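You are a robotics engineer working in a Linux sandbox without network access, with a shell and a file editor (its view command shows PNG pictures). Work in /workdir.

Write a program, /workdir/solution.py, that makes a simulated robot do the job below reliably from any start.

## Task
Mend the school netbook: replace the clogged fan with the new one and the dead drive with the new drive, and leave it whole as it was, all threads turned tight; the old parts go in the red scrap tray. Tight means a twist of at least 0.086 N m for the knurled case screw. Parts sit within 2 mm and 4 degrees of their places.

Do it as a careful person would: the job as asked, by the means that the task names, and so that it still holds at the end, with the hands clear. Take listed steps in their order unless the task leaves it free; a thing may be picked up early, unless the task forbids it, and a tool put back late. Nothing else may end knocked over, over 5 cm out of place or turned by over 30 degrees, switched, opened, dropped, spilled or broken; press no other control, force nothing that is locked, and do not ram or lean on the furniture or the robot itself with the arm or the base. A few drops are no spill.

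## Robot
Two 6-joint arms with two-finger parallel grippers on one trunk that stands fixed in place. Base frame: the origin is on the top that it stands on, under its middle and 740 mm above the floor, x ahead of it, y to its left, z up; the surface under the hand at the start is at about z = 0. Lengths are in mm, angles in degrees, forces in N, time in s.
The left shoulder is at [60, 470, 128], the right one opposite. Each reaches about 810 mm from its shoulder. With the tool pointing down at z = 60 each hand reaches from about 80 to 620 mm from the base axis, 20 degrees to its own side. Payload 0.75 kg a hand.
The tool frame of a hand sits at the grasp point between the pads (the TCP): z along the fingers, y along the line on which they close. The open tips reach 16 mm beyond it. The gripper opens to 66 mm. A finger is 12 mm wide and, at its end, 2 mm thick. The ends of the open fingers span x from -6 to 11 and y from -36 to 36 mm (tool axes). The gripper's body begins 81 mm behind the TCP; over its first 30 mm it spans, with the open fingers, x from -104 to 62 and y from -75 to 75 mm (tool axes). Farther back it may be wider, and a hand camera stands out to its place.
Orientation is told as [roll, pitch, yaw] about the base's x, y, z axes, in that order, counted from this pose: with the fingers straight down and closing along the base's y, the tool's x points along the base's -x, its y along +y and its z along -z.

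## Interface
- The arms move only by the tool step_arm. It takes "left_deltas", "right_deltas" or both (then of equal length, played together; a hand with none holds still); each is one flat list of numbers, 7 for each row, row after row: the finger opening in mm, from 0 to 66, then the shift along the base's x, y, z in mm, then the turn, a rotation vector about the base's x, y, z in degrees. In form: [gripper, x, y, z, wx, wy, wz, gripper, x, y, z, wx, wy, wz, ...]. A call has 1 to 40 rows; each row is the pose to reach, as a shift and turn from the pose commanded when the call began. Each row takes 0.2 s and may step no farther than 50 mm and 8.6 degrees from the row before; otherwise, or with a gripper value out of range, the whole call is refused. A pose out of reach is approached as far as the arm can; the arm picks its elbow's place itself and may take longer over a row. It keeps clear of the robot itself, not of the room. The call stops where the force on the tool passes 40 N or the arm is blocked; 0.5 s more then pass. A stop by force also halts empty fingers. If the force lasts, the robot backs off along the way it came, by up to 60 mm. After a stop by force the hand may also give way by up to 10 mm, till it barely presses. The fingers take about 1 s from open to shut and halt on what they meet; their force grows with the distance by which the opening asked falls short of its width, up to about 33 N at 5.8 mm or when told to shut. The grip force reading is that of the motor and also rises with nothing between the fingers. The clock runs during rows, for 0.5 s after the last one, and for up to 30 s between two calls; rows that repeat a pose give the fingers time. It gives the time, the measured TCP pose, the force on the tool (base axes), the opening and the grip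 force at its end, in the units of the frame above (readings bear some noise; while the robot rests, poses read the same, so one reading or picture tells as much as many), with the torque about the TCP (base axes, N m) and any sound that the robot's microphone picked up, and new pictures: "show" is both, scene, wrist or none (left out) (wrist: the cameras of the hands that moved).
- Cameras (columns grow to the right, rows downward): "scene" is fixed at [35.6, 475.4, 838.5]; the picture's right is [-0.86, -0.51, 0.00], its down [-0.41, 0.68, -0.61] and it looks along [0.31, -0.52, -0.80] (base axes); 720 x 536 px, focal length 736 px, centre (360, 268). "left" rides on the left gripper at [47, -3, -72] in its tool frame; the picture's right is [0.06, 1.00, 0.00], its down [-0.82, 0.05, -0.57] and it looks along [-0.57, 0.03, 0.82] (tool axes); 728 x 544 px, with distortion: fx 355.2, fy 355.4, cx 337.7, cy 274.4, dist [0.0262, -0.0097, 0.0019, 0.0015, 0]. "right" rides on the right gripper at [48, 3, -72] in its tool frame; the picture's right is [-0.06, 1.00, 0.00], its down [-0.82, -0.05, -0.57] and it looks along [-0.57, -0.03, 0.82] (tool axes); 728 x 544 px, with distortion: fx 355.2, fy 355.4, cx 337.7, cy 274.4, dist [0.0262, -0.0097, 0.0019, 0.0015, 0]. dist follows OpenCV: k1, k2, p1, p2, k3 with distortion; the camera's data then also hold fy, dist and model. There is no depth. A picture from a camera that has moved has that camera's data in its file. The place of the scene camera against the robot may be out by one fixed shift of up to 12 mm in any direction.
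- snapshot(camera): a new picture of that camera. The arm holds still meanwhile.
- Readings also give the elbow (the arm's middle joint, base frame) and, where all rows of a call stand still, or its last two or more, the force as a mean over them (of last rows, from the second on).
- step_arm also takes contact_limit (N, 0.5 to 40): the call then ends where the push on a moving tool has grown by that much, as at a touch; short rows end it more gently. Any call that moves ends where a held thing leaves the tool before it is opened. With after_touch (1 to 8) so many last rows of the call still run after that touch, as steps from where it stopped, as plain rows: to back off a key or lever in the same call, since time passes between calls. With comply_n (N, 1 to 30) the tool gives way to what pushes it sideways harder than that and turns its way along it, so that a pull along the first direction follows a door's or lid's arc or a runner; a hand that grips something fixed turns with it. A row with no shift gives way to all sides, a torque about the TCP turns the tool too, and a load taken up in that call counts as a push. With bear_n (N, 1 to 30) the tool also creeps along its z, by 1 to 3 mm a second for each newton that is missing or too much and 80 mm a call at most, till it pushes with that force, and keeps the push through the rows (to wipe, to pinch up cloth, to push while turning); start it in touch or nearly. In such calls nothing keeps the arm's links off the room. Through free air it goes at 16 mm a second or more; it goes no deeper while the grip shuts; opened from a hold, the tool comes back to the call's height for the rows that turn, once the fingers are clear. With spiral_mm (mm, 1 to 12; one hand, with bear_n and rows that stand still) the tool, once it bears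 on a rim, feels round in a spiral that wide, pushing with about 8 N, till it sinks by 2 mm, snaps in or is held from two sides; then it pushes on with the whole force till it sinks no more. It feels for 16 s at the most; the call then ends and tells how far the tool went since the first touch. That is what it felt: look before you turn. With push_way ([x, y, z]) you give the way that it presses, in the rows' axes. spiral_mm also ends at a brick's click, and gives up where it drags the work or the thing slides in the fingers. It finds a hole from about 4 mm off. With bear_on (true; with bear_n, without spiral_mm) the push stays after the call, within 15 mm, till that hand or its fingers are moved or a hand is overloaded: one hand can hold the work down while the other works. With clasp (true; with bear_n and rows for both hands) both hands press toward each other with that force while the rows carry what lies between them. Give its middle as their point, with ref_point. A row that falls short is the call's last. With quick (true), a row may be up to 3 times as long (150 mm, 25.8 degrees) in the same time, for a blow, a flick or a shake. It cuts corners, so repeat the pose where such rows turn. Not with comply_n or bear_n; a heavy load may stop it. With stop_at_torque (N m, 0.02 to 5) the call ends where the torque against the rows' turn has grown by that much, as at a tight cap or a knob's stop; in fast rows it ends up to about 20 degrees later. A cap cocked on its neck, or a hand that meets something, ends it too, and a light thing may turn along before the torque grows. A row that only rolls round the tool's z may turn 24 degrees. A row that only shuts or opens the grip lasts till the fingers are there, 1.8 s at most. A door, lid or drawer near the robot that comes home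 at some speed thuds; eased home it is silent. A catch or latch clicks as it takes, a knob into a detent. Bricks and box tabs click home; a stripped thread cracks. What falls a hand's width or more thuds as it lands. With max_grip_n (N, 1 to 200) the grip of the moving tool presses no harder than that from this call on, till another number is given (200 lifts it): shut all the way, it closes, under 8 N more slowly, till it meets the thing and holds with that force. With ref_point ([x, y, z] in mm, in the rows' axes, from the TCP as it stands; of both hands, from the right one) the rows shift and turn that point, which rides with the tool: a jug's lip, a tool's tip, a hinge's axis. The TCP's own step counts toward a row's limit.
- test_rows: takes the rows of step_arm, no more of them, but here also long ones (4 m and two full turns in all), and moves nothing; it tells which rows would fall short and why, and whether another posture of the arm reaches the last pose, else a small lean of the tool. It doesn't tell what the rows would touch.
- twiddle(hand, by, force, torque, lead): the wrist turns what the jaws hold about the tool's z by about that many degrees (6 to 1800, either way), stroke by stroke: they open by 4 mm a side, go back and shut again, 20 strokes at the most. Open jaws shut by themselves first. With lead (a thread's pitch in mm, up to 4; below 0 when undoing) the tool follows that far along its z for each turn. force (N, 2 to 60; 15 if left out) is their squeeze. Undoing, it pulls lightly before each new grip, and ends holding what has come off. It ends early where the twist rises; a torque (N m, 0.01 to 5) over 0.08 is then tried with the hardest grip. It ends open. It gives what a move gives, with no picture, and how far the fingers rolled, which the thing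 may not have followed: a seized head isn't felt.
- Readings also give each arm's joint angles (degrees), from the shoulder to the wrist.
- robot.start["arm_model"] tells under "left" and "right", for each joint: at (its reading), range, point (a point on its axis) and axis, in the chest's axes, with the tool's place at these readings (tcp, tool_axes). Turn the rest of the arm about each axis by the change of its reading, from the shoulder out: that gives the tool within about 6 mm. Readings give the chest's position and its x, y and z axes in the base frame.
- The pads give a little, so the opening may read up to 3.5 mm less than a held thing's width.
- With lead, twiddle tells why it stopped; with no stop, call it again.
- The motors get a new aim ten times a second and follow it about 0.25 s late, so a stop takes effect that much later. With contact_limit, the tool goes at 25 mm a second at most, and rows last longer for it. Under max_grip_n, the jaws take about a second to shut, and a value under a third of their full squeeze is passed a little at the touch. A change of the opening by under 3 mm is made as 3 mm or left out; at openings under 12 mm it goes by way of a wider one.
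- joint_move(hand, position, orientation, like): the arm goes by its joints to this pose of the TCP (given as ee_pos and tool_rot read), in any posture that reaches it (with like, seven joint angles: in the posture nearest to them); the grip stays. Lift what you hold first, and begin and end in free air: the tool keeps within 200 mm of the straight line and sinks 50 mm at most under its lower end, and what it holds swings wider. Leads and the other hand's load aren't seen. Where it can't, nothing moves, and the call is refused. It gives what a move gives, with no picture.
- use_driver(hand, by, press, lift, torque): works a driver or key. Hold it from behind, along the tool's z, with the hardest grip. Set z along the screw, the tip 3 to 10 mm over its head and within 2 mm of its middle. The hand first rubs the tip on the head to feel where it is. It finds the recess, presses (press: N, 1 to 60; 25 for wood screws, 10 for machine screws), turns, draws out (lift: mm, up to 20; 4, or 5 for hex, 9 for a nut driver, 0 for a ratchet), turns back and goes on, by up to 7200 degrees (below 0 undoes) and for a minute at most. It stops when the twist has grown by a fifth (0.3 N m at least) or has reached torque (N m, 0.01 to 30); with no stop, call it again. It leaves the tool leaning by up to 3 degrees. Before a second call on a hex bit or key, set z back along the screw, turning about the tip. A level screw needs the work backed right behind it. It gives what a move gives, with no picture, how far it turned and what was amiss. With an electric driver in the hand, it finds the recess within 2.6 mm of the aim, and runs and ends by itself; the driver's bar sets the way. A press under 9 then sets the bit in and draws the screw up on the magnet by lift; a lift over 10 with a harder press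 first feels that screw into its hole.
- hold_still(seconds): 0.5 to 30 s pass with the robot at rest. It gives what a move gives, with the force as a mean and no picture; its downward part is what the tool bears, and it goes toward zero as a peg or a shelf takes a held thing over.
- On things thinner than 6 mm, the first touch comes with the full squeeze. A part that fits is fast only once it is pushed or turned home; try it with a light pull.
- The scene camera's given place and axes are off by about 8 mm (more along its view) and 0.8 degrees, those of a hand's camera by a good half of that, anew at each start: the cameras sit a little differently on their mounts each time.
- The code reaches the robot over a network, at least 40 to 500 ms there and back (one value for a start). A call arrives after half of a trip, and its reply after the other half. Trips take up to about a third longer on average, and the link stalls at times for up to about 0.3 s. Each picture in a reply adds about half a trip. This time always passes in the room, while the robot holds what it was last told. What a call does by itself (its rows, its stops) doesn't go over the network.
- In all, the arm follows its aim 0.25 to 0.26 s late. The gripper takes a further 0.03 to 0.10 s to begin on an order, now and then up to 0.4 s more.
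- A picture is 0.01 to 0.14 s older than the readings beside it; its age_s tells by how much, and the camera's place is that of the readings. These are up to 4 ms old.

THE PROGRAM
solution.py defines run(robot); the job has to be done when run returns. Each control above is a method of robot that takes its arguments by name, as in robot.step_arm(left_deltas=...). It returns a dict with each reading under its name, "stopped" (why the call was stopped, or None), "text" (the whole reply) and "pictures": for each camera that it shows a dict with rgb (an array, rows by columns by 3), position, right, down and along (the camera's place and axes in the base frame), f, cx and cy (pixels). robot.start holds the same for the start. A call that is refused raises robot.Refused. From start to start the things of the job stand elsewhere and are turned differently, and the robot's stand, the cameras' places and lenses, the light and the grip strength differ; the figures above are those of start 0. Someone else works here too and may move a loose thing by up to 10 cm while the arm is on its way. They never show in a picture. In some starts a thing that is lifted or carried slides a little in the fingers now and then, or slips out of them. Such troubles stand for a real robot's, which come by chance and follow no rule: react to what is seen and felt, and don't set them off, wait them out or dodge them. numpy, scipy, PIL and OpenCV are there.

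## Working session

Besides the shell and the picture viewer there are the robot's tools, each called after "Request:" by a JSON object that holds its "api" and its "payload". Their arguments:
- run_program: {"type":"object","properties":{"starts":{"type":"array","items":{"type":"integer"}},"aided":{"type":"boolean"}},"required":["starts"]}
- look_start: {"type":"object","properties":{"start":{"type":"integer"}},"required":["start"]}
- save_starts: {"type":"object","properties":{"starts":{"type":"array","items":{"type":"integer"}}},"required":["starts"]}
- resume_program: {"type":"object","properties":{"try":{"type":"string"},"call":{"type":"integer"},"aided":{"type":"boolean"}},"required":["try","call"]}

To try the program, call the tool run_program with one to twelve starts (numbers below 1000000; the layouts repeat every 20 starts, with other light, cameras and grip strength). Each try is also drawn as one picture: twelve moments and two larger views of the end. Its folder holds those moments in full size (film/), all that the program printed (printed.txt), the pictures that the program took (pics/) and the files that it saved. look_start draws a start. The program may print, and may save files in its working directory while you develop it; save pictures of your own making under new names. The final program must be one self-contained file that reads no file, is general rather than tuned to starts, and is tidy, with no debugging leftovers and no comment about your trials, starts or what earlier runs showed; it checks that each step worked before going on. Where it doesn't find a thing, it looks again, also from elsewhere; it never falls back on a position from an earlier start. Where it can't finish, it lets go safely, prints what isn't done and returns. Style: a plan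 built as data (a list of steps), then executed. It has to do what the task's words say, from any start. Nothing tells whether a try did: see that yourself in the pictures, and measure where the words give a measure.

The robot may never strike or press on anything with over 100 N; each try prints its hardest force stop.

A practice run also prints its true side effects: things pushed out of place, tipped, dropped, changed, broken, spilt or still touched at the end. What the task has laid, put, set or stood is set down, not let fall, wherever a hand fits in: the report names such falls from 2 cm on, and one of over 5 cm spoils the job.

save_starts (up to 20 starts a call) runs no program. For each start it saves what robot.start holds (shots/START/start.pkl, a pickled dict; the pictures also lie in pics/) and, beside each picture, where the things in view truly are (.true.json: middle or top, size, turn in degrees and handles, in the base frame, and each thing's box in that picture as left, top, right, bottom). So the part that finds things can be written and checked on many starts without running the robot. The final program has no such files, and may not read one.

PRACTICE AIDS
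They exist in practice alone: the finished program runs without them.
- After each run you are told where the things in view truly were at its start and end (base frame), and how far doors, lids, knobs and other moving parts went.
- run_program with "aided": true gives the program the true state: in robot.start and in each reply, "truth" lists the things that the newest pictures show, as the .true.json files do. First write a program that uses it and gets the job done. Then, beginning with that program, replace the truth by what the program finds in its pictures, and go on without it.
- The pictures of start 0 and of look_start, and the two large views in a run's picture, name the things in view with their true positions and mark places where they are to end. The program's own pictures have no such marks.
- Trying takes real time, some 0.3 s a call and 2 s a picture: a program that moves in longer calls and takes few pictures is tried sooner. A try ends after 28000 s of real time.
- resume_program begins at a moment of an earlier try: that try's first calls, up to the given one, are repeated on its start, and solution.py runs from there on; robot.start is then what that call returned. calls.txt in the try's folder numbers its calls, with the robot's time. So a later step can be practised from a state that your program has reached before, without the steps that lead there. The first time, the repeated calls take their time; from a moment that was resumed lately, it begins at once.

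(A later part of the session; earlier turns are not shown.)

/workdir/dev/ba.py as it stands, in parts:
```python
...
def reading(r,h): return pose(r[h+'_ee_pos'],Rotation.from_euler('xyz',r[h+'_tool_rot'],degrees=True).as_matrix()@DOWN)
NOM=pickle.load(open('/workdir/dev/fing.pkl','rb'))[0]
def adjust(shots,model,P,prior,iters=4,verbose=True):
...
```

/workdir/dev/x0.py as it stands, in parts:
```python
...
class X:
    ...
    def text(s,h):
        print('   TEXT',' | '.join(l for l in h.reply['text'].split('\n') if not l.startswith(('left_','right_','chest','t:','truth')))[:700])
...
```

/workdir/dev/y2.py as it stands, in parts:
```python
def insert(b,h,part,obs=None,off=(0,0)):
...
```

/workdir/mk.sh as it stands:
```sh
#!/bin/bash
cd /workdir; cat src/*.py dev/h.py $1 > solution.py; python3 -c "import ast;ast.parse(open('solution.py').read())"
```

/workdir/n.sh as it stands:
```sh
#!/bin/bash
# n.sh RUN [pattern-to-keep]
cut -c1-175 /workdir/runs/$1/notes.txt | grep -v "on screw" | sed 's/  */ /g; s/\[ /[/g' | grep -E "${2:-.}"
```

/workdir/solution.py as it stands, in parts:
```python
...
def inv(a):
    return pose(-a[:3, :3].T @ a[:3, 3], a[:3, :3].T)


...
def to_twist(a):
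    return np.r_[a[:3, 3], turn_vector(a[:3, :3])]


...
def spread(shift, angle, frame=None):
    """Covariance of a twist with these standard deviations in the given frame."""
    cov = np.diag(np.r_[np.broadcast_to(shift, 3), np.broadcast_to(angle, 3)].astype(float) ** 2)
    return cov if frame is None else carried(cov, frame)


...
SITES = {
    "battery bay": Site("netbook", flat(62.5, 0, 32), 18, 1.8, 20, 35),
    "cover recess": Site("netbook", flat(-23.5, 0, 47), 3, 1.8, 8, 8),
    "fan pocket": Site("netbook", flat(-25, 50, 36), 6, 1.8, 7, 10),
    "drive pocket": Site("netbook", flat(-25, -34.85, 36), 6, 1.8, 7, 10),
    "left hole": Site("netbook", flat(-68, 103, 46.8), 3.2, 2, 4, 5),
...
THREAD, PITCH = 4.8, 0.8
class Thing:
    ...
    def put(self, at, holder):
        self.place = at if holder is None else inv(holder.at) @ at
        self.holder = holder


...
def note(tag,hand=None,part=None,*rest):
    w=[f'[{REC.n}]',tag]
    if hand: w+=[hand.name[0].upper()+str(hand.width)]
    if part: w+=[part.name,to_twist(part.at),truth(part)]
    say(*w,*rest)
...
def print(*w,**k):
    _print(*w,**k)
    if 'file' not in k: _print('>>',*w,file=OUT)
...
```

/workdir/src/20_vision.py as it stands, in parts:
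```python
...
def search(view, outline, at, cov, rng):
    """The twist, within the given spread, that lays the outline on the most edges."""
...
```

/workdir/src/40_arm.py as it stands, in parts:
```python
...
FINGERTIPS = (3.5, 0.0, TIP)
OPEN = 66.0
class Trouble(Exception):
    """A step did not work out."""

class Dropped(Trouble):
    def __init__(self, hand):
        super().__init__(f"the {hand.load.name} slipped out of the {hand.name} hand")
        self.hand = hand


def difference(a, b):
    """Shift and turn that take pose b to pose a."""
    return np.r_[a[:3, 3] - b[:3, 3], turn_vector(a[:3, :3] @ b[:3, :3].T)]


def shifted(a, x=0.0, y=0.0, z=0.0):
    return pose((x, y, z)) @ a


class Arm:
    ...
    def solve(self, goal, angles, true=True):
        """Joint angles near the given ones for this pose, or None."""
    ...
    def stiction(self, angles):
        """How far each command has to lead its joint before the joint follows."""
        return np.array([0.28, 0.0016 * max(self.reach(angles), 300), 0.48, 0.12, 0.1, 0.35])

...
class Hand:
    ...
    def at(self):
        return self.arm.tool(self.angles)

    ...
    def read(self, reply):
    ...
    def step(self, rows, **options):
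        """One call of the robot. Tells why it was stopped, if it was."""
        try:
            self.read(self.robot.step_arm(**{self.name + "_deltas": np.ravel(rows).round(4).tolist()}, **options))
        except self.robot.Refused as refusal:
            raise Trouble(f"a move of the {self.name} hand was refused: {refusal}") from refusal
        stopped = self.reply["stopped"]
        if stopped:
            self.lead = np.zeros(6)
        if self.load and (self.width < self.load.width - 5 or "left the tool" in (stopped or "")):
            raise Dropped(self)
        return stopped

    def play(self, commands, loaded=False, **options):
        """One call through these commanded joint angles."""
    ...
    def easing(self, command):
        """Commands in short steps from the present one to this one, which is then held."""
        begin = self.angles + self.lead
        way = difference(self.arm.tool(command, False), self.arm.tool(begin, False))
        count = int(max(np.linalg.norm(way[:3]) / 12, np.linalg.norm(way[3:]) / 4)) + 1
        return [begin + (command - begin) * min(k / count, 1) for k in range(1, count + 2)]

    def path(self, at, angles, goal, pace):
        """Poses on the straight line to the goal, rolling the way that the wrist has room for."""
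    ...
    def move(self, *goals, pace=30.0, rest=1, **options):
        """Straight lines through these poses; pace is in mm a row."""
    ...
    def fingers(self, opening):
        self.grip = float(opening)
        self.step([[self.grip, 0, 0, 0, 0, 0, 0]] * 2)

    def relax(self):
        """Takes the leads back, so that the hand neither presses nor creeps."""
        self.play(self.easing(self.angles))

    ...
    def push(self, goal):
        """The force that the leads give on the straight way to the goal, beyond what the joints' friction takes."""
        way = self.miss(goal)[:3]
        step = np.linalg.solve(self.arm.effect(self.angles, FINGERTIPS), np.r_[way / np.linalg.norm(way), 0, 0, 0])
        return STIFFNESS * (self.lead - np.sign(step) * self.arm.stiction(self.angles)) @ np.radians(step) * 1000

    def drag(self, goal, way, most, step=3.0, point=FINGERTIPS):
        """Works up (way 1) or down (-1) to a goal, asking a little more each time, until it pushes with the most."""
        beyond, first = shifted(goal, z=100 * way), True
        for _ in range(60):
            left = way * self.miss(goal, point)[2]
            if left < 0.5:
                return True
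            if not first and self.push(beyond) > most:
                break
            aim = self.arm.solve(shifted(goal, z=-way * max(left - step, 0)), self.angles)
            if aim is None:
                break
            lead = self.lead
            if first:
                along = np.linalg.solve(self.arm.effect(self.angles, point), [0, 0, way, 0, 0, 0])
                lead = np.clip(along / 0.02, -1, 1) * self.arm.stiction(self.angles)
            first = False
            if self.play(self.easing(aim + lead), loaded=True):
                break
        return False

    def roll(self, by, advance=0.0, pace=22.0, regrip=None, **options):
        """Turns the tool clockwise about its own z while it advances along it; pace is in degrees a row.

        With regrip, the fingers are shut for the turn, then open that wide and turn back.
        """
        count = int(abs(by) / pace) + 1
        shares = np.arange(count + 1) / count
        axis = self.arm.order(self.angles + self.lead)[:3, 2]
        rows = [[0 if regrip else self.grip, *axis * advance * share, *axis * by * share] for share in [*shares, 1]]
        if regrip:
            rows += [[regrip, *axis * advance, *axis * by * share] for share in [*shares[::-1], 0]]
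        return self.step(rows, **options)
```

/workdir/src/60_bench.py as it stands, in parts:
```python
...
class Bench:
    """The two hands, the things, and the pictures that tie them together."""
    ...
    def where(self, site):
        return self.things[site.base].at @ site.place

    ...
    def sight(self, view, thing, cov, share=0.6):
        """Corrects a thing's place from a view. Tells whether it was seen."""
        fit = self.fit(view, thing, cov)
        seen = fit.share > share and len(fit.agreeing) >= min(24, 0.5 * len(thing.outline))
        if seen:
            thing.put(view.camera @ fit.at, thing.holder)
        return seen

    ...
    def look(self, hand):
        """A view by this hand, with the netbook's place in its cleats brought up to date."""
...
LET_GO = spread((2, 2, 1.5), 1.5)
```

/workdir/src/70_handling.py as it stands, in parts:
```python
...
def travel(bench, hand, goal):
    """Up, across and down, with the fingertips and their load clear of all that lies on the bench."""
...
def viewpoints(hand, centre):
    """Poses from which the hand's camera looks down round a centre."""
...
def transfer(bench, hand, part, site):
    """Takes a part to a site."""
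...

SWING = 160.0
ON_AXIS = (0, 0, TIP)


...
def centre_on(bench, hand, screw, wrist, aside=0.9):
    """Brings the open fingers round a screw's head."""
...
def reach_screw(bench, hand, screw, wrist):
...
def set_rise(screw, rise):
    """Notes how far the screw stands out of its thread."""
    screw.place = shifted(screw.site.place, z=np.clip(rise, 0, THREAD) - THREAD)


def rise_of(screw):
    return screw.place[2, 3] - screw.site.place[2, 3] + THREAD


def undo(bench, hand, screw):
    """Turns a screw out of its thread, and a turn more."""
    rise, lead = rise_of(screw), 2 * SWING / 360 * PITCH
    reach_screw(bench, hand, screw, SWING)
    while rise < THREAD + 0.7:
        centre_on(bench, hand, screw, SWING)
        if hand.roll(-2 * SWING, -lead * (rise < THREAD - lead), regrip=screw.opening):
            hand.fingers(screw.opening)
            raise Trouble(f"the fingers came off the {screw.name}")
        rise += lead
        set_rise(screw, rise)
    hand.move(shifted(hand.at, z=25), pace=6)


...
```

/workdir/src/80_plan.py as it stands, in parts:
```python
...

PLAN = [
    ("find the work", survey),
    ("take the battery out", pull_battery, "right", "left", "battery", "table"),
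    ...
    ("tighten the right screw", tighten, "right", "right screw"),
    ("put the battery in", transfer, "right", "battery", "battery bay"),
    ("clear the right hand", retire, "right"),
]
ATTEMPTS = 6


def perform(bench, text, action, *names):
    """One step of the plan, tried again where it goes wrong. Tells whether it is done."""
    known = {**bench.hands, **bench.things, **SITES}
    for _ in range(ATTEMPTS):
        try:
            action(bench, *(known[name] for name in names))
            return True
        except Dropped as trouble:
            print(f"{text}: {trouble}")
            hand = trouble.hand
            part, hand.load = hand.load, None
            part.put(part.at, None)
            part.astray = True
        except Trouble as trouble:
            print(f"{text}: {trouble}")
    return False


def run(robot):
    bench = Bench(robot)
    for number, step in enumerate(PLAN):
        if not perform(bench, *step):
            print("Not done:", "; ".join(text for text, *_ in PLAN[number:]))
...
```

```bash
cd /workdir && cat > dev/ed.py <<'E'
def sub(p,a,b):
    p='/workdir/src/'+p; s=open(p).read(); assert s.count(a)==1,(p,a,s.count(a)); open(p,'w').write(s.replace(a,b))
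def between(p,a,b,new):
    p='/workdir/src/'+p; s=open(p).read(); i=s.index(a); j=s.index(b,i) if b else len(s); open(p,'w').write(s[:i]+new+s[j:])
E
python3 - <<'E'
import sys; sys.path.insert(0,'/workdir/dev')
from ed import *
between('40_arm.py','class Dropped(','def difference(','')
sub('40_arm.py','''            raise Dropped(self)
''','''            part, self.load = self.load, None
            part.put(part.at, None)
            part.astray = True
            raise Trouble(f"the {part.name} slipped out of the {self.name} hand")
''')
between('40_arm.py','    def drag(','    def roll(','''    def drag(self, goal, way, most, step=3.0, point=FINGERTIPS):
        """Works up (way 1) or down (-1) to a goal, asking a little more each time, until it stalls against the most."""
        beyond, before = shifted(goal, z=100 * way), None
        for _ in range(60):
            miss = self.miss(goal, point)
            left = way * miss[2]
            if left < 0.5:
                return True
            if before is not None and before - left < 1 and self.push(beyond) > most:
                break
            miss -= np.clip(miss, -0.25, 0.25)
            miss[2] = way * min(left, step)
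            effect = self.arm.effect(self.angles, point)
            lead = self.lead
            if before is None:
                lead = np.clip(np.linalg.solve(effect, [0, 0, way, 0, 0, 0]) / 0.02, -1, 1) * self.arm.stiction(self.angles)
            before = left
            if self.play(self.easing(self.angles + np.linalg.solve(effect, miss) + lead), loaded=True):
                break
        return False

''')
between('70_handling.py','def undo(',None,'''def seen_rise(bench, hand, screw):
    """Draws the fingers off a screw and sees how far it stands out of its thread."""
    hand.move(shifted(hand.at, z=22), pace=6)
    view = bench.look(hand)
    fit = bench.fit(view, screw, RISEN)
    if fit.share < 0.5:
        raise Trouble(f"the {screw.name} isn't seen")
    rise = rise_of(screw) + (inv(screw.at) @ view.camera @ fit.at)[2, 3]
    note("rise", hand, screw, round(rise, 1), round(fit.share, 2))
    return rise


def undo(bench, hand, screw):
    """Turns a screw out of its thread, and a turn more."""
    rise, lead = rise_of(screw), 2 * SWING / 360 * PITCH
    reach_screw(bench, hand, screw, SWING)
    while rise < THREAD + 0.7:
        centre_on(bench, hand, screw, SWING)
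        if hand.roll(-2 * SWING, -lead * (rise < THREAD - lead), regrip=screw.opening):
            hand.fingers(screw.opening)
            raise Trouble(f"the fingers came off the {screw.name}")
        rise += lead
        set_rise(screw, rise)
    rise = seen_rise(bench, hand, screw)
    if rise < THREAD - 1.6:
        set_rise(screw, rise - 1)
        raise Trouble(f"the {screw.name} is still in its thread")


def resists(bench, hand, screw, by, torque, **options):
    """A clockwise stroke with a fresh grip. Tells whether it met this torque."""
    centre_on(bench, hand, screw, -SWING)
    stopped = hand.roll(by, min(by / 360 * PITCH, rise_of(screw)), regrip=screw.opening, stop_at_torque=torque, **options)
    set_rise(screw, rise_of(screw) - (hand.wrist + SWING if stopped else by) / 360 * PITCH)
    note("stroke", hand, screw, torque, round(hand.wrist + SWING), bool(stopped))
    if stopped:
        hand.fingers(screw.opening)
    return "torque" in (stopped or "")


def tighten(bench, hand, screw):
    """Runs a screw home, gives it a slow last twist, and proves that it holds more than the torque asked."""
    set_rise(screw, rise_of(screw))
    reach_screw(bench, hand, screw, -SWING)
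    if not any(resists(bench, hand, screw, 2 * SWING, PROOF) and rise_of(screw) < 1 for _ in range(12)):
        raise Trouble(f"the {screw.name} doesn't run home")
    set_rise(screw, 0)
    resists(bench, hand, screw, 20, 2 * PROOF, pace=2.5)
    if not any(resists(bench, hand, screw, 30, PROOF, pace=11) for _ in range(3)):
        raise Trouble(f"the {screw.name} isn't tight")
    rise = seen_rise(bench, hand, screw)
    if rise > 2:
        set_rise(screw, rise)
        raise Trouble(f"the {screw.name} isn't down")
''')
sub('70_handling.py','SWING = 160.0\n','SWING = 160.0\nPROOF = 0.1\n')
sub('60_bench.py','STILL =','RISEN = spread((0.3, 0.3, 3.0), 0.3)\nSTILL =')
between('80_plan.py','def perform(',None,'''def perform(bench, text, action, *names):
    """One step, tried again where it goes wrong. Tells whether it is done."""
    known = {**bench.hands, **bench.things, **SITES}
    for _ in range(ATTEMPTS):
        try:
            action(bench, *(known[name] for name in names))
            return True
        except Trouble as trouble:
            print(f"{text}: {trouble}")
    return False


def run(robot):
    bench = Bench(robot)
    for number, step in enumerate(PLAN):
        if not perform(bench, *step):
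            for other in GIVE_UP:
                perform(bench, *other)
            print("Not done:", "; ".join(text for text, *_ in PLAN[number:]))
            return
    print("The netbook is mended.")
''')
sub('80_plan.py','ATTEMPTS = 6\n','''GIVE_UP = [(text.format(name), action, name) for name in ("left", "right") for text, action in (
    ("put back what the {} hand holds", put_back), ("empty the {} hand", set_down), ("clear the {} hand", retire))]
ATTEMPTS = 6
''')
sub('80_plan.py','''PLAN = [
''','''def check(bench, hand, *parts):
    """Sees that these parts still lie at their sites."""
    for part in parts:
        place = bench.where(part.site)
        travel(bench, hand, next(viewpoints(hand, place[:3, 3])))
        seen = bench.sight(bench.look(hand), part, LET_GO)
        note("check", hand, part, seen, to_twist(inv(place) @ part.at))
        if not seen or np.linalg.norm((part.at - place)[:2, 3]) > part.site.play + 1:
            raise Trouble(f"the {part.name} isn't at its place")


def put_back(bench, hand):
    if hand.load:
        transfer(bench, hand, hand.load, hand.load.site)


def set_down(bench, hand):
    """Lowers the hand's load until it rests on something, and lets it go."""
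    if hand.load:
        hand.drag(shifted(hand.at, z=-hand.load.at[2, 3] - 3), -1, 4)
        hand.relax()
        hand.load.put(hand.load.at, None)
        hand.load = None
        hand.fingers(OPEN)


PLAN = [
''')
sub('80_plan.py','''"battery", "battery bay"),
    ("clear the right hand", retire, "right"),
''','''"battery", "battery bay"),
    ("check the netbook", check, "right", "battery", "cover"),
    ("clear the right hand", retire, "right"),
    ("check the tray", check, "left", "dead drive", "clogged fan"),
    ("clear the left hand", retire, "left"),
''')
E
grep -n "aside=0.9\|centre_on" src/70_handling.py; ./mk.sh dev/none.py; python3 -m pyflakes solution.py 2>/dev/null | head
```

```text
287:def centre_on(bench, hand, screw, wrist, aside=0.9):
338:        centre_on(bench, hand, screw, SWING)
352:    centre_on(bench, hand, screw, -SWING)
```

Request:
{"api": "run_program", "payload": {"starts": [1,3,4,6,7,9,10,11], "aided": true}}

```text
start 1: the program ran to its end; ended at 1221 s after 770 calls; force stops 0; side effects: none; picture: runs/026_start1/film.png
truly, at the start (base frame, mm): new fan middle [360.0, -195.0, 25.0], turned -90.0 degrees; new drive middle [360.0, -300.0, 24.0], turned -90.0 degrees; service cover middle [272.0, 5.0, 54.0], turned -90.0 degrees; knurled case screw middle [227.0, 108.0, 52.0], turned -90.0 degrees; knurled case screw middle [227.0, -98.0, 52.0], turned -90.0 degrees; long-life battery middle [357.0, 5.0, 47.0], turned -90.0 degrees; clogged fan middle [270.0, 55.0, 41.0], turned -90.0 degrees; scrap tray top [340.0, 265.0, 16.0], turned -90.0 degrees; red scrap tray middle [340.0, 265.0, 23.0], turned -90.0 degrees; school netbook middle [295.0, 5.0, 33.0], turned -90.0 degrees; blue work board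 middle [290.0, 5.0, 11.0], turned -90.0 degrees; netbook leaflet middle [562.0, -1.0, 133.0], turned -91.0 degrees
truly, at the end (base frame, mm): new fan middle [270.0, 55.0, 41.0], turned -90.0 degrees; service cover middle [272.0, 5.0, 54.0], turned -90.0 degrees; knurled case screw middle [227.0, 109.0, 52.0], turned -86.0 degrees; knurled case screw middle [227.0, -97.0, 52.0], turned -107.0 degrees; long-life battery middle [358.0, 6.0, 47.0], turned -90.0 degrees; clogged fan middle [339.0, 307.0, 21.0], turned -90.0 degrees; dead drive middle [339.0, 233.0, 20.0], turned -90.0 degrees; scrap tray top [340.0, 265.0, 16.0], turned -90.0 degrees; red scrap tray middle [340.0, 265.0, 23.0], turned -90.0 degrees; school netbook middle [295.0, 6.0, 33.0], turned -90.0 degrees; blue work board middle [290.0, 5.0, 11.0], turned -90.0 degrees; netbook leaflet middle [562.0, -1.0, 133.0], turned -91.0 degrees
The netbook is mended.

start 3: the program ran to its end; ended at 1292 s after 737 calls; force stops 0; side effects: none; picture: runs/026_start3/film.png
truly, at the start (base frame, mm): new fan middle [410.0, -245.0, 25.0], turned -90.0 degrees; new drive middle [410.0, -350.0, 24.0], turned -90.0 degrees; service cover middle [321.0, -45.0, 54.0], turned -90.0 degrees; knurled case screw middle [277.0, 58.0, 52.0], turned -90.0 degrees; knurled case screw middle [277.0, -148.0, 52.0], turned -90.0 degrees; long-life battery middle [407.0, -45.0, 47.0], turned -90.0 degrees; clogged fan middle [320.0, 5.0, 41.0], turned -90.0 degrees; scrap tray top [390.0, 215.0, 16.0], turned -90.0 degrees; red scrap tray middle [390.0, 215.0, 23.0], turned -90.0 degrees; school netbook middle [345.0, -45.0, 33.0], turned -90.0 degrees; blue work board middle [340.0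, -45.0, 11.0], turned -90.0 degrees; netbook leaflet middle [610.0, -70.0, 133.0], turned -90.0 degrees
truly, at the end (base frame, mm): new fan middle [321.0, 7.0, 41.0], turned -90.0 degrees; service cover middle [322.0, -43.0, 54.0], turned -90.0 degrees; knurled case screw middle [278.0, 59.0, 52.0], turned -86.0 degrees; knurled case screw middle [278.0, -147.0, 52.0], turned -113.0 degrees; long-life battery middle [408.0, -44.0, 47.0], turned -90.0 degrees; clogged fan middle [390.0, 256.0, 21.0], turned -90.0 degrees; dead drive middle [392.0, 182.0, 20.0], turned -90.0 degrees; scrap tray top [390.0, 215.0, 16.0], turned -90.0 degrees; red scrap tray middle [390.0, 215.0, 23.0], turned -90.0 degrees; school netbook middle [346.0, -44.0, 33.0], turned -90.0 degrees; blue work board middle [340.0, -44.0, 11.0], turned -90.0 degrees; netbook leaflet middle [610.0, -70.0, 133.0], turned -90.0 degrees
The netbook is mended.

start 4: the program ran to its end; ended at 1499 s after 789 calls; force stops 0; side effects: none; picture: runs/026_start4/film.png
truly, at the start (base frame, mm): new fan middle [410.0, -245.0, 25.0], turned -90.0 degrees; new drive middle [410.0, -350.0, 24.0], turned -90.0 degrees; service cover middle [321.0, -45.0, 54.0], turned -90.0 degrees; knurled case screw middle [277.0, 58.0, 52.0], turned -90.0 degrees; knurled case screw middle [277.0, -148.0, 52.0], turned -90.0 degrees; long-life battery middle [407.0, -45.0, 47.0], turned -90.0 degrees; clogged fan middle [320.0, 5.0, 41.0], turned -90.0 degrees; scrap tray top [390.0, 215.0, 16.0], turned -90.0 degrees; school netbook middle [345.0, -45.0, 33.0], turned -90.0 degrees; blue work board middle [340.0, -45.0, 11.0], turned -90.0 degrees; red scrap tray middle [390.0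, 215.0, 23.0], turned -90.0 degrees; netbook leaflet middle [610.0, -46.0, 133.0], turned -92.0 degrees
truly, at the end (base frame, mm): new fan middle [320.0, 6.0, 41.0], turned -90.0 degrees; service cover middle [322.0, -44.0, 54.0], turned -90.0 degrees; knurled case screw middle [277.0, 59.0, 52.0], turned -101.0 degrees; knurled case screw middle [277.0, -147.0, 52.0], turned -88.0 degrees; long-life battery middle [408.0, -44.0, 47.0], turned -90.0 degrees; clogged fan middle [390.0, 258.0, 21.0], turned -90.0 degrees; dead drive middle [391.0, 183.0, 20.0], turned -90.0 degrees; scrap tray top [390.0, 215.0, 16.0], turned -90.0 degrees; red scrap tray middle [390.0, 215.0, 23.0], turned -90.0 degrees; school netbook middle [345.0, -44.0, 33.0], turned -90.0 degrees; blue work board middle [340.0, -45.0, 11.0], turned -90.0 degrees; netbook leaflet middle [610.0, -46.0, 133.0], turned -92.0 degrees
stand the right screw in a holder: the right screw doesn't go down
fit the new fan: the new fan isn't where it was
The netbook is mended.

start 6: the program ran to its end; ended at 1139 s after 770 calls; force stops 0; side effects: none; picture: runs/026_start6/film.png
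truly, at the start (base frame, mm): new fan middle [410.0, -245.0, 25.0], turned -90.0 degrees; new drive middle [410.0, -350.0, 24.0], turned -90.0 degrees; service cover middle [321.0, -45.0, 54.0], turned -90.0 degrees; knurled case screw middle [277.0, 58.0, 52.0], turned -90.0 degrees; knurled case screw middle [277.0, -148.0, 52.0], turned -90.0 degrees; long-life battery middle [407.0, -45.0, 47.0], turned -90.0 degrees; clogged fan middle [320.0, 5.0, 41.0], turned -90.0 degrees; scrap tray top [390.0, 215.0, 16.0], turned -90.0 degrees; school netbook middle [345.0, -45.0, 33.0], turned -90.0 degrees; red scrap tray middle [390.0, 215.0, 23.0], turned -90.0 degrees; blue work board middle [340.0, -45.0, 11.0], turned -90.0 degrees; netbook leaflet middle [607.0, -57.0, 133.0], turned -89.0 degrees
truly, at the end (base frame, mm): service cover middle [322.0, -44.0, 54.0], turned -90.0 degrees; knurled case screw middle [277.0, 59.0, 52.0], turned -107.0 degrees; knurled case screw middle [278.0, -147.0, 52.0], turned -84.0 degrees; long-life battery middle [408.0, -44.0, 47.0], turned -90.0 degrees; clogged fan middle [389.0, 257.0, 21.0], turned -90.0 degrees; dead drive middle [390.0, 183.0, 20.0], turned -90.0 degrees; scrap tray top [390.0, 215.0, 16.0], turned -90.0 degrees; red scrap tray middle [390.0, 215.0, 23.0], turned -90.0 degrees; school netbook middle [345.0, -44.0, 33.0], turned -90.0 degrees; blue work board middle [340.0, -45.0, 11.0], turned -90.0 degrees; netbook leaflet middle [607.0, -57.0, 133.0], turned -89.0 degrees
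fit the new fan: the new fan isn't where it was
tighten the left screw: the fingers don't get round the left screw
The netbook is mended.

start 7: the program ran to its end; ended at 1290 s after 739 calls; force stops 0; side effects: none; picture: runs/026_start7/film.png
truly, at the start (base frame, mm): new fan middle [410.0, -245.0, 25.0], turned -90.0 degrees; new drive middle [410.0, -350.0, 24.0], turned -90.0 degrees; service cover middle [321.0, -45.0, 54.0], turned -90.0 degrees; knurled case screw middle [277.0, 58.0, 52.0], turned -90.0 degrees; knurled case screw middle [277.0, -148.0, 52.0], turned -90.0 degrees; long-life battery middle [407.0, -45.0, 47.0], turned -90.0 degrees; clogged fan middle [320.0, 5.0, 41.0], turned -90.0 degrees; scrap tray top [390.0, 215.0, 16.0], turned -90.0 degrees; school netbook middle [345.0, -45.0, 33.0], turned -90.0 degrees; blue work board middle [340.0, -45.0, 11.0], turned -90.0 degrees; red scrap tray middle [390.0, 215.0, 23.0], turned -90.0 degrees; netbook leaflet middle [608.0, -60.0, 133.0], turned -89.0 degrees
truly, at the end (base frame, mm): new fan middle [320.0, 6.0, 41.0], turned -90.0 degrees; service cover middle [322.0, -44.0, 54.0], turned -90.0 degrees; knurled case screw middle [277.0, 59.0, 52.0], turned -83.0 degrees; knurled case screw middle [278.0, -147.0, 52.0], turned -86.0 degrees; long-life battery middle [408.0, -44.0, 47.0], turned -90.0 degrees; clogged fan middle [390.0, 258.0, 21.0], turned -90.0 degrees; dead drive middle [391.0, 183.0, 20.0], turned -90.0 degrees; scrap tray top [390.0, 215.0, 16.0], turned -90.0 degrees; red scrap tray middle [390.0, 215.0, 23.0], turned -90.0 degrees; school netbook middle [345.0, -44.0, 33.0], turned -90.0 degrees; blue work board middle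 [340.0, -45.0, 11.0], turned -90.0 degrees; netbook leaflet middle [608.0, -60.0, 133.0], turned -89.0 degrees
fit the new fan: the new fan isn't where it was
The netbook is mended.

start 9: the program ran to its end; ended at 606 s after 283 calls; force stops 0; side effects: none; picture: runs/026_start9/film.png
truly, at the start (base frame, mm): new fan middle [410.0, -245.0, 25.0], turned -90.0 degrees; new drive middle [410.0, -350.0, 24.0], turned -90.0 degrees; service cover middle [321.0, -45.0, 54.0], turned -90.0 degrees; knurled case screw middle [277.0, 58.0, 52.0], turned -90.0 degrees; knurled case screw middle [277.0, -148.0, 52.0], turned -90.0 degrees; long-life battery middle [407.0, -45.0, 47.0], turned -90.0 degrees; clogged fan middle [320.0, 5.0, 41.0], turned -90.0 degrees; scrap tray top [390.0, 215.0, 16.0], turned -90.0 degrees; red scrap tray middle [390.0, 215.0, 23.0], turned -90.0 degrees; school netbook middle [345.0, -45.0, 33.0], turned -90.0 degrees; blue work board middle [340.0, -45.0, 11.0], turned -90.0 degrees; netbook leaflet middle [610.0, -30.0, 133.0], turned -90.0 degrees
truly, at the end (base frame, mm): new fan middle [410.0, -245.0, 25.0], turned -90.0 degrees; new drive middle [410.0, -350.0, 24.0], turned -90.0 degrees; service cover middle [321.0, -44.0, 54.0], turned -90.0 degrees; knurled case screw middle [255.0, 200.0, 24.0], turned -75.0 degrees; knurled case screw middle [279.0, -159.0, 59.0], turned -8.0 degrees; long-life battery middle [116.0, -169.0, 15.0], turned -70.0 degrees; clogged fan middle [319.0, 6.0, 41.0], turned -90.0 degrees; scrap tray top [390.0, 215.0, 16.0], turned -90.0 degrees; red scrap tray middle [390.0, 215.0, 23.0], turned -90.0 degrees; school netbook middle [344.0, -44.0, 33.0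], turned -90.0 degrees; blue work board middle [340.0, -45.0, 11.0], turned -90.0 degrees; netbook leaflet middle [610.0, -30.0, 133.0], turned -90.0 degrees
stand the right screw in a holder: the right screw doesn't lie as it should
stand the right screw in a holder: the right screw isn't found
stand the right screw in a holder: the right screw isn't found
stand the right screw in a holder: the right screw isn't found
stand the right screw in a holder: the right screw isn't found
stand the right screw in a holder: the right screw isn't found
Not done: stand the right screw in a holder; clear the left hand; lay the cover aside; scrap the clogged fan; clear the left hand; fit the new fan; clear the right hand; scrap the dead drive; clear the left hand; fit the new drive; put the cover on; clear the right hand; start the right screw; start the left screw; tighten the left screw; clear the left hand; tighten the right screw; put the battery in; check the netbook; clear the right hand; check the tray; clear the left hand

start 10: the program ran to its end; ended at 1227 s after 713 calls; force stops 0; side effects: none; picture: runs/026_start10/film.png
truly, at the start (base frame, mm): new fan middle [410.0, -245.0, 25.0], turned -90.0 degrees; new drive middle [410.0, -350.0, 24.0], turned -90.0 degrees; service cover middle [322.0, -45.0, 54.0], turned -90.0 degrees; knurled case screw middle [277.0, 58.0, 52.0], turned -90.0 degrees; knurled case screw middle [277.0, -148.0, 52.0], turned -90.0 degrees; long-life battery middle [407.0, -45.0, 47.0], turned -90.0 degrees; clogged fan middle [320.0, 5.0, 41.0], turned -90.0 degrees; scrap tray top [390.0, 215.0, 16.0], turned -90.0 degrees; school netbook middle [345.0, -45.0, 33.0], turned -90.0 degrees; blue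 work board middle [340.0, -45.0, 11.0], turned -90.0 degrees; red scrap tray middle [390.0, 215.0, 23.0], turned -90.0 degrees; netbook leaflet middle [607.0, -31.0, 133.0], turned -89.0 degrees
truly, at the end (base frame, mm): new fan middle [320.0, 5.0, 41.0], turned -90.0 degrees; service cover middle [321.0, -46.0, 54.0], turned -90.0 degrees; knurled case screw middle [277.0, 58.0, 52.0], turned -84.0 degrees; knurled case screw middle [277.0, -148.0, 52.0], turned -147.0 degrees; long-life battery middle [407.0, -45.0, 47.0], turned -90.0 degrees; clogged fan middle [389.0, 257.0, 21.0], turned -90.0 degrees; dead drive middle [390.0, 183.0, 20.0], turned -90.0 degrees; scrap tray top [390.0, 215.0, 16.0], turned -90.0 degrees; red scrap tray middle [390.0, 215.0, 23.0], turned -90.0 degrees; school netbook middle [345.0, -45.0, 33.0], turned -90.0 degrees; blue work board middle [340.0, -45.0, 11.0], turned -90.0 degrees; netbook leaflet middle [607.0, -31.0, 133.0], turned -89.0 degrees
The netbook is mended.

start 11: the program ran to its end; ended at 1427 s after 823 calls; force stops 0; side effects: none; picture: runs/026_start11/film.png
truly, at the start (base frame, mm): new fan middle [410.0, -245.0, 25.0], turned -90.0 degrees; new drive middle [410.0, -350.0, 24.0], turned -90.0 degrees; service cover middle [321.0, -45.0, 54.0], turned -90.0 degrees; knurled case screw middle [277.0, 58.0, 52.0], turned -90.0 degrees; knurled case screw middle [277.0, -148.0, 52.0], turned -90.0 degrees; long-life battery middle [407.0, -45.0, 47.0], turned -90.0 degrees; clogged fan middle [320.0, 5.0, 41.0], turned -90.0 degrees; scrap tray top [390.0, 215.0, 16.0], turned -90.0 degrees; school netbook middle [345.0, -45.0, 33.0], turned -90.0 degrees; blue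 work board middle [340.0, -45.0, 11.0], turned -90.0 degrees; red scrap tray middle [390.0, 215.0, 23.0], turned -90.0 degrees; netbook leaflet middle [611.0, -88.0, 133.0], turned -89.0 degrees
truly, at the end (base frame, mm): new fan middle [320.0, 5.0, 41.0], turned -90.0 degrees; service cover middle [322.0, -45.0, 54.0], turned -90.0 degrees; knurled case screw middle [277.0, 58.0, 52.0], turned -85.0 degrees; knurled case screw middle [277.0, -148.0, 52.0], turned -100.0 degrees; long-life battery middle [407.0, -44.0, 47.0], turned -90.0 degrees; clogged fan middle [390.0, 257.0, 21.0], turned -89.0 degrees; dead drive middle [391.0, 183.0, 20.0], turned -90.0 degrees; scrap tray top [390.0, 215.0, 16.0], turned -90.0 degrees; red scrap tray middle [390.0, 215.0, 23.0], turned -90.0 degrees; school netbook middle [345.0, -45.0, 33.0], turned -90.0 degrees; blue work board middle [340.0, -45.0, 11.0], turned -90.0 degrees; netbook leaflet middle [611.0, -88.0, 133.0], turned -89.0 degrees
scrap the dead drive: the fingers don't get round the dead drive
fit the new drive: the new drive slipped out of the right hand
The netbook is mended.
```

```bash
cd /workdir; mkdir -p keep; cp -r src keep/src026; ./n.sh 026_start9 | sed -n '/== 6/,$p' | cut -c1-150 | head -20;  ./n.sh 026_start4 | sed -n '/== 6/,/== 7/p' | cut -c1-150; for s in 4 6 7; do ./n.sh 026_start$s | sed -n '/== 11/,/gripped/p' | cut -c1-150; done; grep -h MOVED runs/026*/notes.txt
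```

```text
== 6 stand the right screw in a holder call 187 t=344.8
[198] gripped L16.2 right screw [-68.1 -102.9 46.6 0.0 -0.4 -0.2] T[-69,-102,56]y16t1 [-0.7 0.7 -1.0 -0.3 0.4 -0.2] [-0.2 1.4 -1.6 -0.2 0.4 0.0]
 drag 2.5/1 1.8/7
[201] lifted L16.2 right screw [-69.2 -100.2 54.4 -0.0 -0.5 14.8] T[-70,-99,64]y31t1 False [1.2 -2.4 1.8 -0.4 -0.2 0.1]
[206] let go L30.2 right screw [-68.3 -102.5 46.8 -0.0 0.0 0.1] T[-66,-114,59]y82t89 False [-0.0 -0.0 0.0 -0.0 -0.0 0.0]
>> stand the right screw in a holder: the right screw doesn't lie as it should
>> stand the right screw in a holder: the right screw isn't found
>> stand the right screw in a holder: the right screw isn't found
>> stand the right screw in a holder: the right screw isn't found
>> stand the right screw in a holder: the right screw isn't found
>> stand the right screw in a holder: the right screw isn't found
== 7 put back what the left hand holds call 281 t=599.0
== 8 empty the left hand call 281 t=599.0
== 9 clear the left hand call 281 t=599.0
== 10 put back what the right hand holds call 282 t=604.7
== 11 empty the right hand call 282 t=604.7
== 12 clear the right hand call 282 t=604.7
>> Not done: stand the right screw in a holder; clear the left hand; lay the cover aside; scrap the clogged fan; clear the left hand; fit the new fan;
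== 6 stand the right screw in a holder call 183 t=401.1
[199] gripped L16.4 right screw [-67.3 -102.8 47.0 0.1 -0.4 0.0] T[-68,-103,56]y24t0 [-0.6 0.8 -0.3 0.4 0.3 -0.1] [0.3 2.1 -0.5 0.5 0.4 -0.0]
 drag 6.1/-0 3.6/4 -0.0/5
[203] lifted L16.4 right screw [-67.8 -102.1 56.4 -0.2 -0.4 15.0] T[-68,-102,65]y39t0 True [0.2 -0.1 -0.0 -0.0 0.1 -0.2]
[204] in hand L16.4 right screw [-67.8 -102.8 56.5 -0.2 -0.4 15.1] T[-68,-102,65]y39t0 22 23 33 [-0.0 0.0 -0.1 0.0 -0.0 0.0]
 no fix #45
[206] in hand L16.2 right screw [-90.1 192.3 35.2 2.7 -0.2 0.1] T[-90,192,46]y20t0 22 30 32 [0.0 0.4 -1.5 2.4 -0.0 -0.0]
 drag -7.9/-2 -5.7/-2 -4.9/2 -4.7/6
[221] down L16.4 right screw [-89.7 189.6 17.9 -0.3 -0.2 -0.3] T[-90,189,29]y19t2 [-0.2 0.5 -3.1 0.3 0.2 0.3]
>> stand the right screw in a holder: the right screw doesn't go down
 no fix #46
[224] in hand L16.4 right screw [-89.6 190.6 37.0 -0.1 -0.1 0.3] T[-90,191,48]y20t2 26 24 32 [-0.0 -0.0 0.0 0.0 -0.0 -0.0]
 drag -11.5/1 -8.8/2 -5.6/-1 -3.3/-0 -0.4/-2
[239] down L16.4 right screw [-89.9 190.0 13.7 -0.1 0.2 0.3] T[-90,190,24]y20t2 [-0.0 0.1 1.1 0.1 -0.2 -0.3]
[243] let go L30.2 right screw [-90.0 190.0 14.8 0.6 0.4 0.0] T[-90,190,24]y19t0 True [-0.1 -0.1 0.0 0.6 0.4 0.0]
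== 7 clear the left hand call 243 t=492.9
== 11 fit the new fan call 306 t=604.3
 MOVED [310] new fan [410.0, -245.0, 25.0] -90.0 -> [413.0, -245.0, 32.0] -90.0 26
>> fit the new fan: the new fan isn't where it was
[314] found R65.9 new fan [69.0 -201.0 20.3 -0.6 0.2 -2.0] T[69,-201,25]y-2t0
[329] gripped R48.7 new fan [68.9 -200.9 20.3 -0.2 0.3 -1.8] T[69,-201,25]y-2t0 [0.6 0.5 0.5 0.3 -0.5 -0.0] [0.1 0.8 0.3 0.4 -0.3 -0.1]
== 11 fit the new fan call 329 t=497.2
 MOVED [341] new fan [414.0, -245.0, 25.0] -82.0 -> [420.0, -244.0, 35.0] -88.0 49
>> fit the new fan: the new fan isn't where it was
 MOVED [344] new fan [420.0, -243.0, 32.0] -90.0 -> [417.0, -243.0, 25.0] -90.0 0
[345] found R66.0 new fan [72.6 -198.8 19.8 -0.7 -0.3 -0.0] T[72,-198,25]y0t0
[359] gripped R49.0 new fan [72.3 -198.8 20.1 -0.2 0.4 -0.1] T[72,-199,25]y0t0 [-0.1 -0.7 -0.1 -0.2 -0.2 -0.1] [0.4 -0.3 -0.1 -0.1 -0.3 0.0]
== 11 fit the new fan call 292 t=532.5
>> fit the new fan: the new fan isn't where it was
[300] found R66.0 new fan [66.6 -201.3 20.1 -0.3 0.1 -0.2] T[66,-201,25]y0t0
[315] gripped R49.0 new fan [67.2 -201.2 20.2 -0.2 -0.5 -0.2] T[67,-201,25]y0t0 [-0.3 -0.0 0.6 -0.2 0.5 0.0] [-0.5 -0.1 0.7 -0.2 0.5 0.0]
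   MOVED [310] new fan [410.0, -245.0, 25.0] -90.0 -> [413.0, -245.0, 32.0] -90.0 26
   MOVED [341] new fan [414.0, -245.0, 25.0] -82.0 -> [420.0, -244.0, 35.0] -88.0 49
   MOVED [344] new fan [420.0, -243.0, 32.0] -90.0 -> [417.0, -243.0, 25.0] -90.0 0
```

```bash
cd /workdir && for s in 1 3 4 6 7 10 11; do echo "# $s"; sed -n '/start the right screw call/,/put the battery/p' runs/026_start$s/notes.txt | grep -E "let go|stroke|rise" | python3 -c "
import sys,re
o=[]
for l in sys.stdin:
    y=re.search(r'\]y(-?\d+)t',l).group(1); w=l.split()
    if 'let go' in l: o.append(f'{w[4]}:in@{y}')
    elif 'rise' in l: o.append(f'rise {w[-2]} ({w[-1]}) |')
    elif w[-1]=='True' or w[-3]!='0.1': o.append(f'{w[-3]}/{w[-2]}{w[-1][0]}@{y}')
    else: o.append('.')
print(*o)"; done; grep -h "rise" runs/026*/notes.txt | awk '{print $(NF-1)}' | tr '\n' ' '
```

```text
# 1
right:in@-5 left:in@18 . . . . . . 0.1/292T@5 0.2/-1F@4 0.1/21T@4 rise 0.6 (0.98) | . . . . . . 0.1/279T@-12 0.2/1F@-16 0.1/19T@-17 rise 0.1 (0.98) |
# 3
right:in@16 left:in@18 . . . . . . . 0.1/20T@5 0.2/0F@4 0.1/21T@3 rise 0.1 (1.0) | . . . . . . 0.1/313T@-20 0.2/0F@-21 . 0.1/19T@-24 rise 0.3 (1.0) |
# 4
right:in@16 left:in@18 . . . . . . 0.1/303T@-9 0.2/9T@-10 0.1/10T@-11 rise 0.0 (1.0) | . . . . . . 0.1/252T@8 0.2/0F@5 0.1/24T@2 rise 0.2 (1.0) |
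# 6
right:in@18 left:in@12 . . . . . . 0.1/287T@-16 0.2/15T@-17 0.1/16T@-17 rise 0.0 (1.0) | . . . . . . 0.1/278T@9 0.2/17T@7 0.1/16T@6 rise 0.3 (1.0) |
# 7
right:in@16 left:in@19 . . . . . . 0.1/283T@9 0.2/0F@8 0.1/18T@7 rise 0.1 (1.0) | . . . . . . 0.1/283T@6 0.2/17T@4 0.1/19T@4 rise 0.1 (0.98) |
# 10
right:in@15 left:in@18 . . . . . . 0.1/281T@8 0.2/0F@6 0.1/17T@5 rise 0.2 (1.0) | . . . . . . . 0.1/15T@-56 0.2/18T@-57 0.1/19T@-58 rise 0.2 (1.0) |
# 11
right:in@19 left:in@16 . . . . . . 0.1/259T@9 0.2/16T@7 0.1/17T@5 rise 0.1 (1.0) | . . . . . . 0.1/299T@-8 0.2/0F@-10 0.1/4T@-10 rise 0.2 (1.0) |
4.7 5.1 0.6 0.1 4.9 5.0 0.2 0.2 5.0 5.1 0.1 0.2 4.9 4.4 0.1 0.3 4.3 4.0 0.0 0.2 4.7 3.3 0.0 0.3 4.6 5.0 0.1 0.1 5.1 4.3 
```

```bash
cd /workdir && grep -h gripped runs/026*/notes.txt | python3 -c "
import sys,re,numpy as np,collections
D=collections.defaultdict(list)
for l in sys.stdin:
    name=' '.join(l.split()[3:5]) if l.split()[4][0]!='[' else l.split()[3]
    v=re.findall(r'\[([-\d. ]+)\]',l); D[name].append(np.array(v[-2].split(),float))
np.set_printoptions(precision=1,suppress=True)
for k,v in D.items(): v=np.array(v); print(k,len(v),'rms',np.sqrt((v**2).mean(0)),'max',np.abs(v).max(0))
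"; ./n.sh 026_start11 | sed -n '/== 13/,/gripped/p' | cut -c1-150; ./n.sh 026_start11 | sed -n '/== 15/,/== 16/p' | cut -c1-150; grep -B3 "fingers don't" runs/026_start6/notes.txt | cut -c1-160; grep -A1 "== 13" runs/026_start11/notes.txt | head -1
```

```text
battery 15 rms [0.5 0.7 0.5 0.4 0.2 0.3] max [1.4 1.8 1.2 0.7 0.5 0.6]
left screw 15 rms [0.6 0.8 0.5 0.4 0.3 0.2] max [1.2 1.6 1.5 0.9 0.5 0.4]
right screw 15 rms [0.6 0.6 0.6 0.3 0.3 0.1] max [1.4 1.2 1.  0.8 0.8 0.3]
cover 14 rms [0.5 0.5 0.6 0.2 0.2 0.2] max [1.  1.2 1.2 0.4 0.4 0.4]
clogged fan 7 rms [0.5 0.8 1.3 0.3 0.2 0.1] max [0.8 1.5 2.1 0.6 0.3 0.1]
new fan 7 rms [0.5 0.5 0.4 0.3 0.4 0.2] max [1.  0.7 0.6 0.6 0.5 0.6]
dead drive 7 rms [0.4 1.  0.8 0.3 0.1 0.2] max [0.7 1.8 1.7 0.5 0.3 0.3]
new drive 8 rms [0.7 0.7 0.8 0.2 0.3 0.1] max [0.9 1.7 2.  0.4 0.5 0.2]
== 13 scrap the dead drive call 379 t=660.0
>> scrap the dead drive: the fingers don't get round the dead drive
[431] gripped L52.9 dead drive [-25.5 -34.0 35.9 0.1 0.2 0.2] T[-26,-37,40]y0t0 [0.6 1.6 0.7 0.2 -0.1 -0.0] [0.1 1.5 0.6 0.2 0.0 -0.1]
== 15 fit the new drive call 448 t=763.9
[461] gripped R52.9 new drive [65.7 -302.0 20.0 -0.1 -0.2 0.2] T[65,-305,24]y0t0 [-0.5 0.4 0.1 0.0 0.1 -0.2] [-0.5 0.3 0.0 0.0 0.1 -0.2]
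 drag 6.5/1 2.5/-1 1.3/1 -0.6/1
[465] lifted R52.9 new drive [66.6 -301.6 29.6 -0.1 -0.3 0.1] T[66,-304,33]y0t0 True [-0.9 -0.4 -0.6 0.0 0.1 0.0]
[466] in hand R52.9 new drive [66.8 -301.5 29.5 -0.0 -0.3 0.0] T[66,-304,34]y0t0 118 118 118 [-0.2 0.1 -0.4 0.0 -0.0 -0.1]
 !! [467] None stopped in row 8 (right hand): the held thing left the tool; the commanded pose is now the
>> fit the new drive: the new drive slipped out of the right hand
[470] found R65.9 new drive [55.3 -266.1 18.1 -9.2 0.7 -0.6] T[55,-268,23]y-1t10
[486] gripped R52.9 new drive [53.5 -265.6 18.4 -10.2 -0.3 -0.5] T[53,-268,23]y-1t10 [0.9 0.9 0.5 0.0 0.3 0.0] [1.6 0.9 0.5 0.0 0.2 -0.2]
 drag 6.1/0 4.0/1 1.2/2 0.1/2
[490] lifted R52.9 new drive [53.0 -266.1 27.3 -10.4 -0.1 -0.8] T[53,-268,32]y-1t10 True [0.6 0.5 0.1 0.2 -0.2 0.4]
[491] in hand R52.9 new drive [52.9 -266.2 27.7 -10.4 -0.1 -0.9] T[53,-268,32]y-1t10 104 105 118 [-0.2 0.2 -0.1 0.0 0.0 -0.1]
[493] in hand R52.9 new drive [-28.3 -33.3 54.1 -0.4 0.1 0.1] T[-28,-37,58]y0t1 110 110 118 [-0.0 -0.0 -0.0 0.0 0.0 -0.0]
 drag -5.5/-3 -4.6/-2 -1.8/-2 -1.6/-0 -1.6/1 -1.5/2 -1.4/4 -1.3/5 -1.3/7
[506] down R52.9 new drive [-25.1 -33.8 35.8 0.1 -0.3 0.2] T[-25,-37,40]y0t0 [-0.5 -0.3 0.2 -0.1 0.3 -0.3]
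[510] let go R61.8 new drive [-25.3 -33.7 35.6 -0.1 -0.0 0.0] T[-25,-37,40]y0t0 True [0.2 0.5 -0.4 -0.1 -0.0 -0.0]
== 16 put the cover on call 510 t=850.7
[596] let go L30.3 left screw [-68.3 103.8  46.8   0.3  -0.1   0.3] T[-69,104,56]y12t0 True [-0.1 -0.0  0.0  0.3 -0.1 -0.0]
== 20 tighten the left screw call 596 t=815.8
[606] on screw L30.3 left screw [-68.1 103.7  46.8   0.0   0.0   0.6] T[-69,104,56]y12t0 [ 1.4  0.1  3.4 -0.4 -0.4 -0.2]
>> tighten the left screw: the fingers don't get round the left screw
== 13 scrap the dead drive call 379 t=660.0
```

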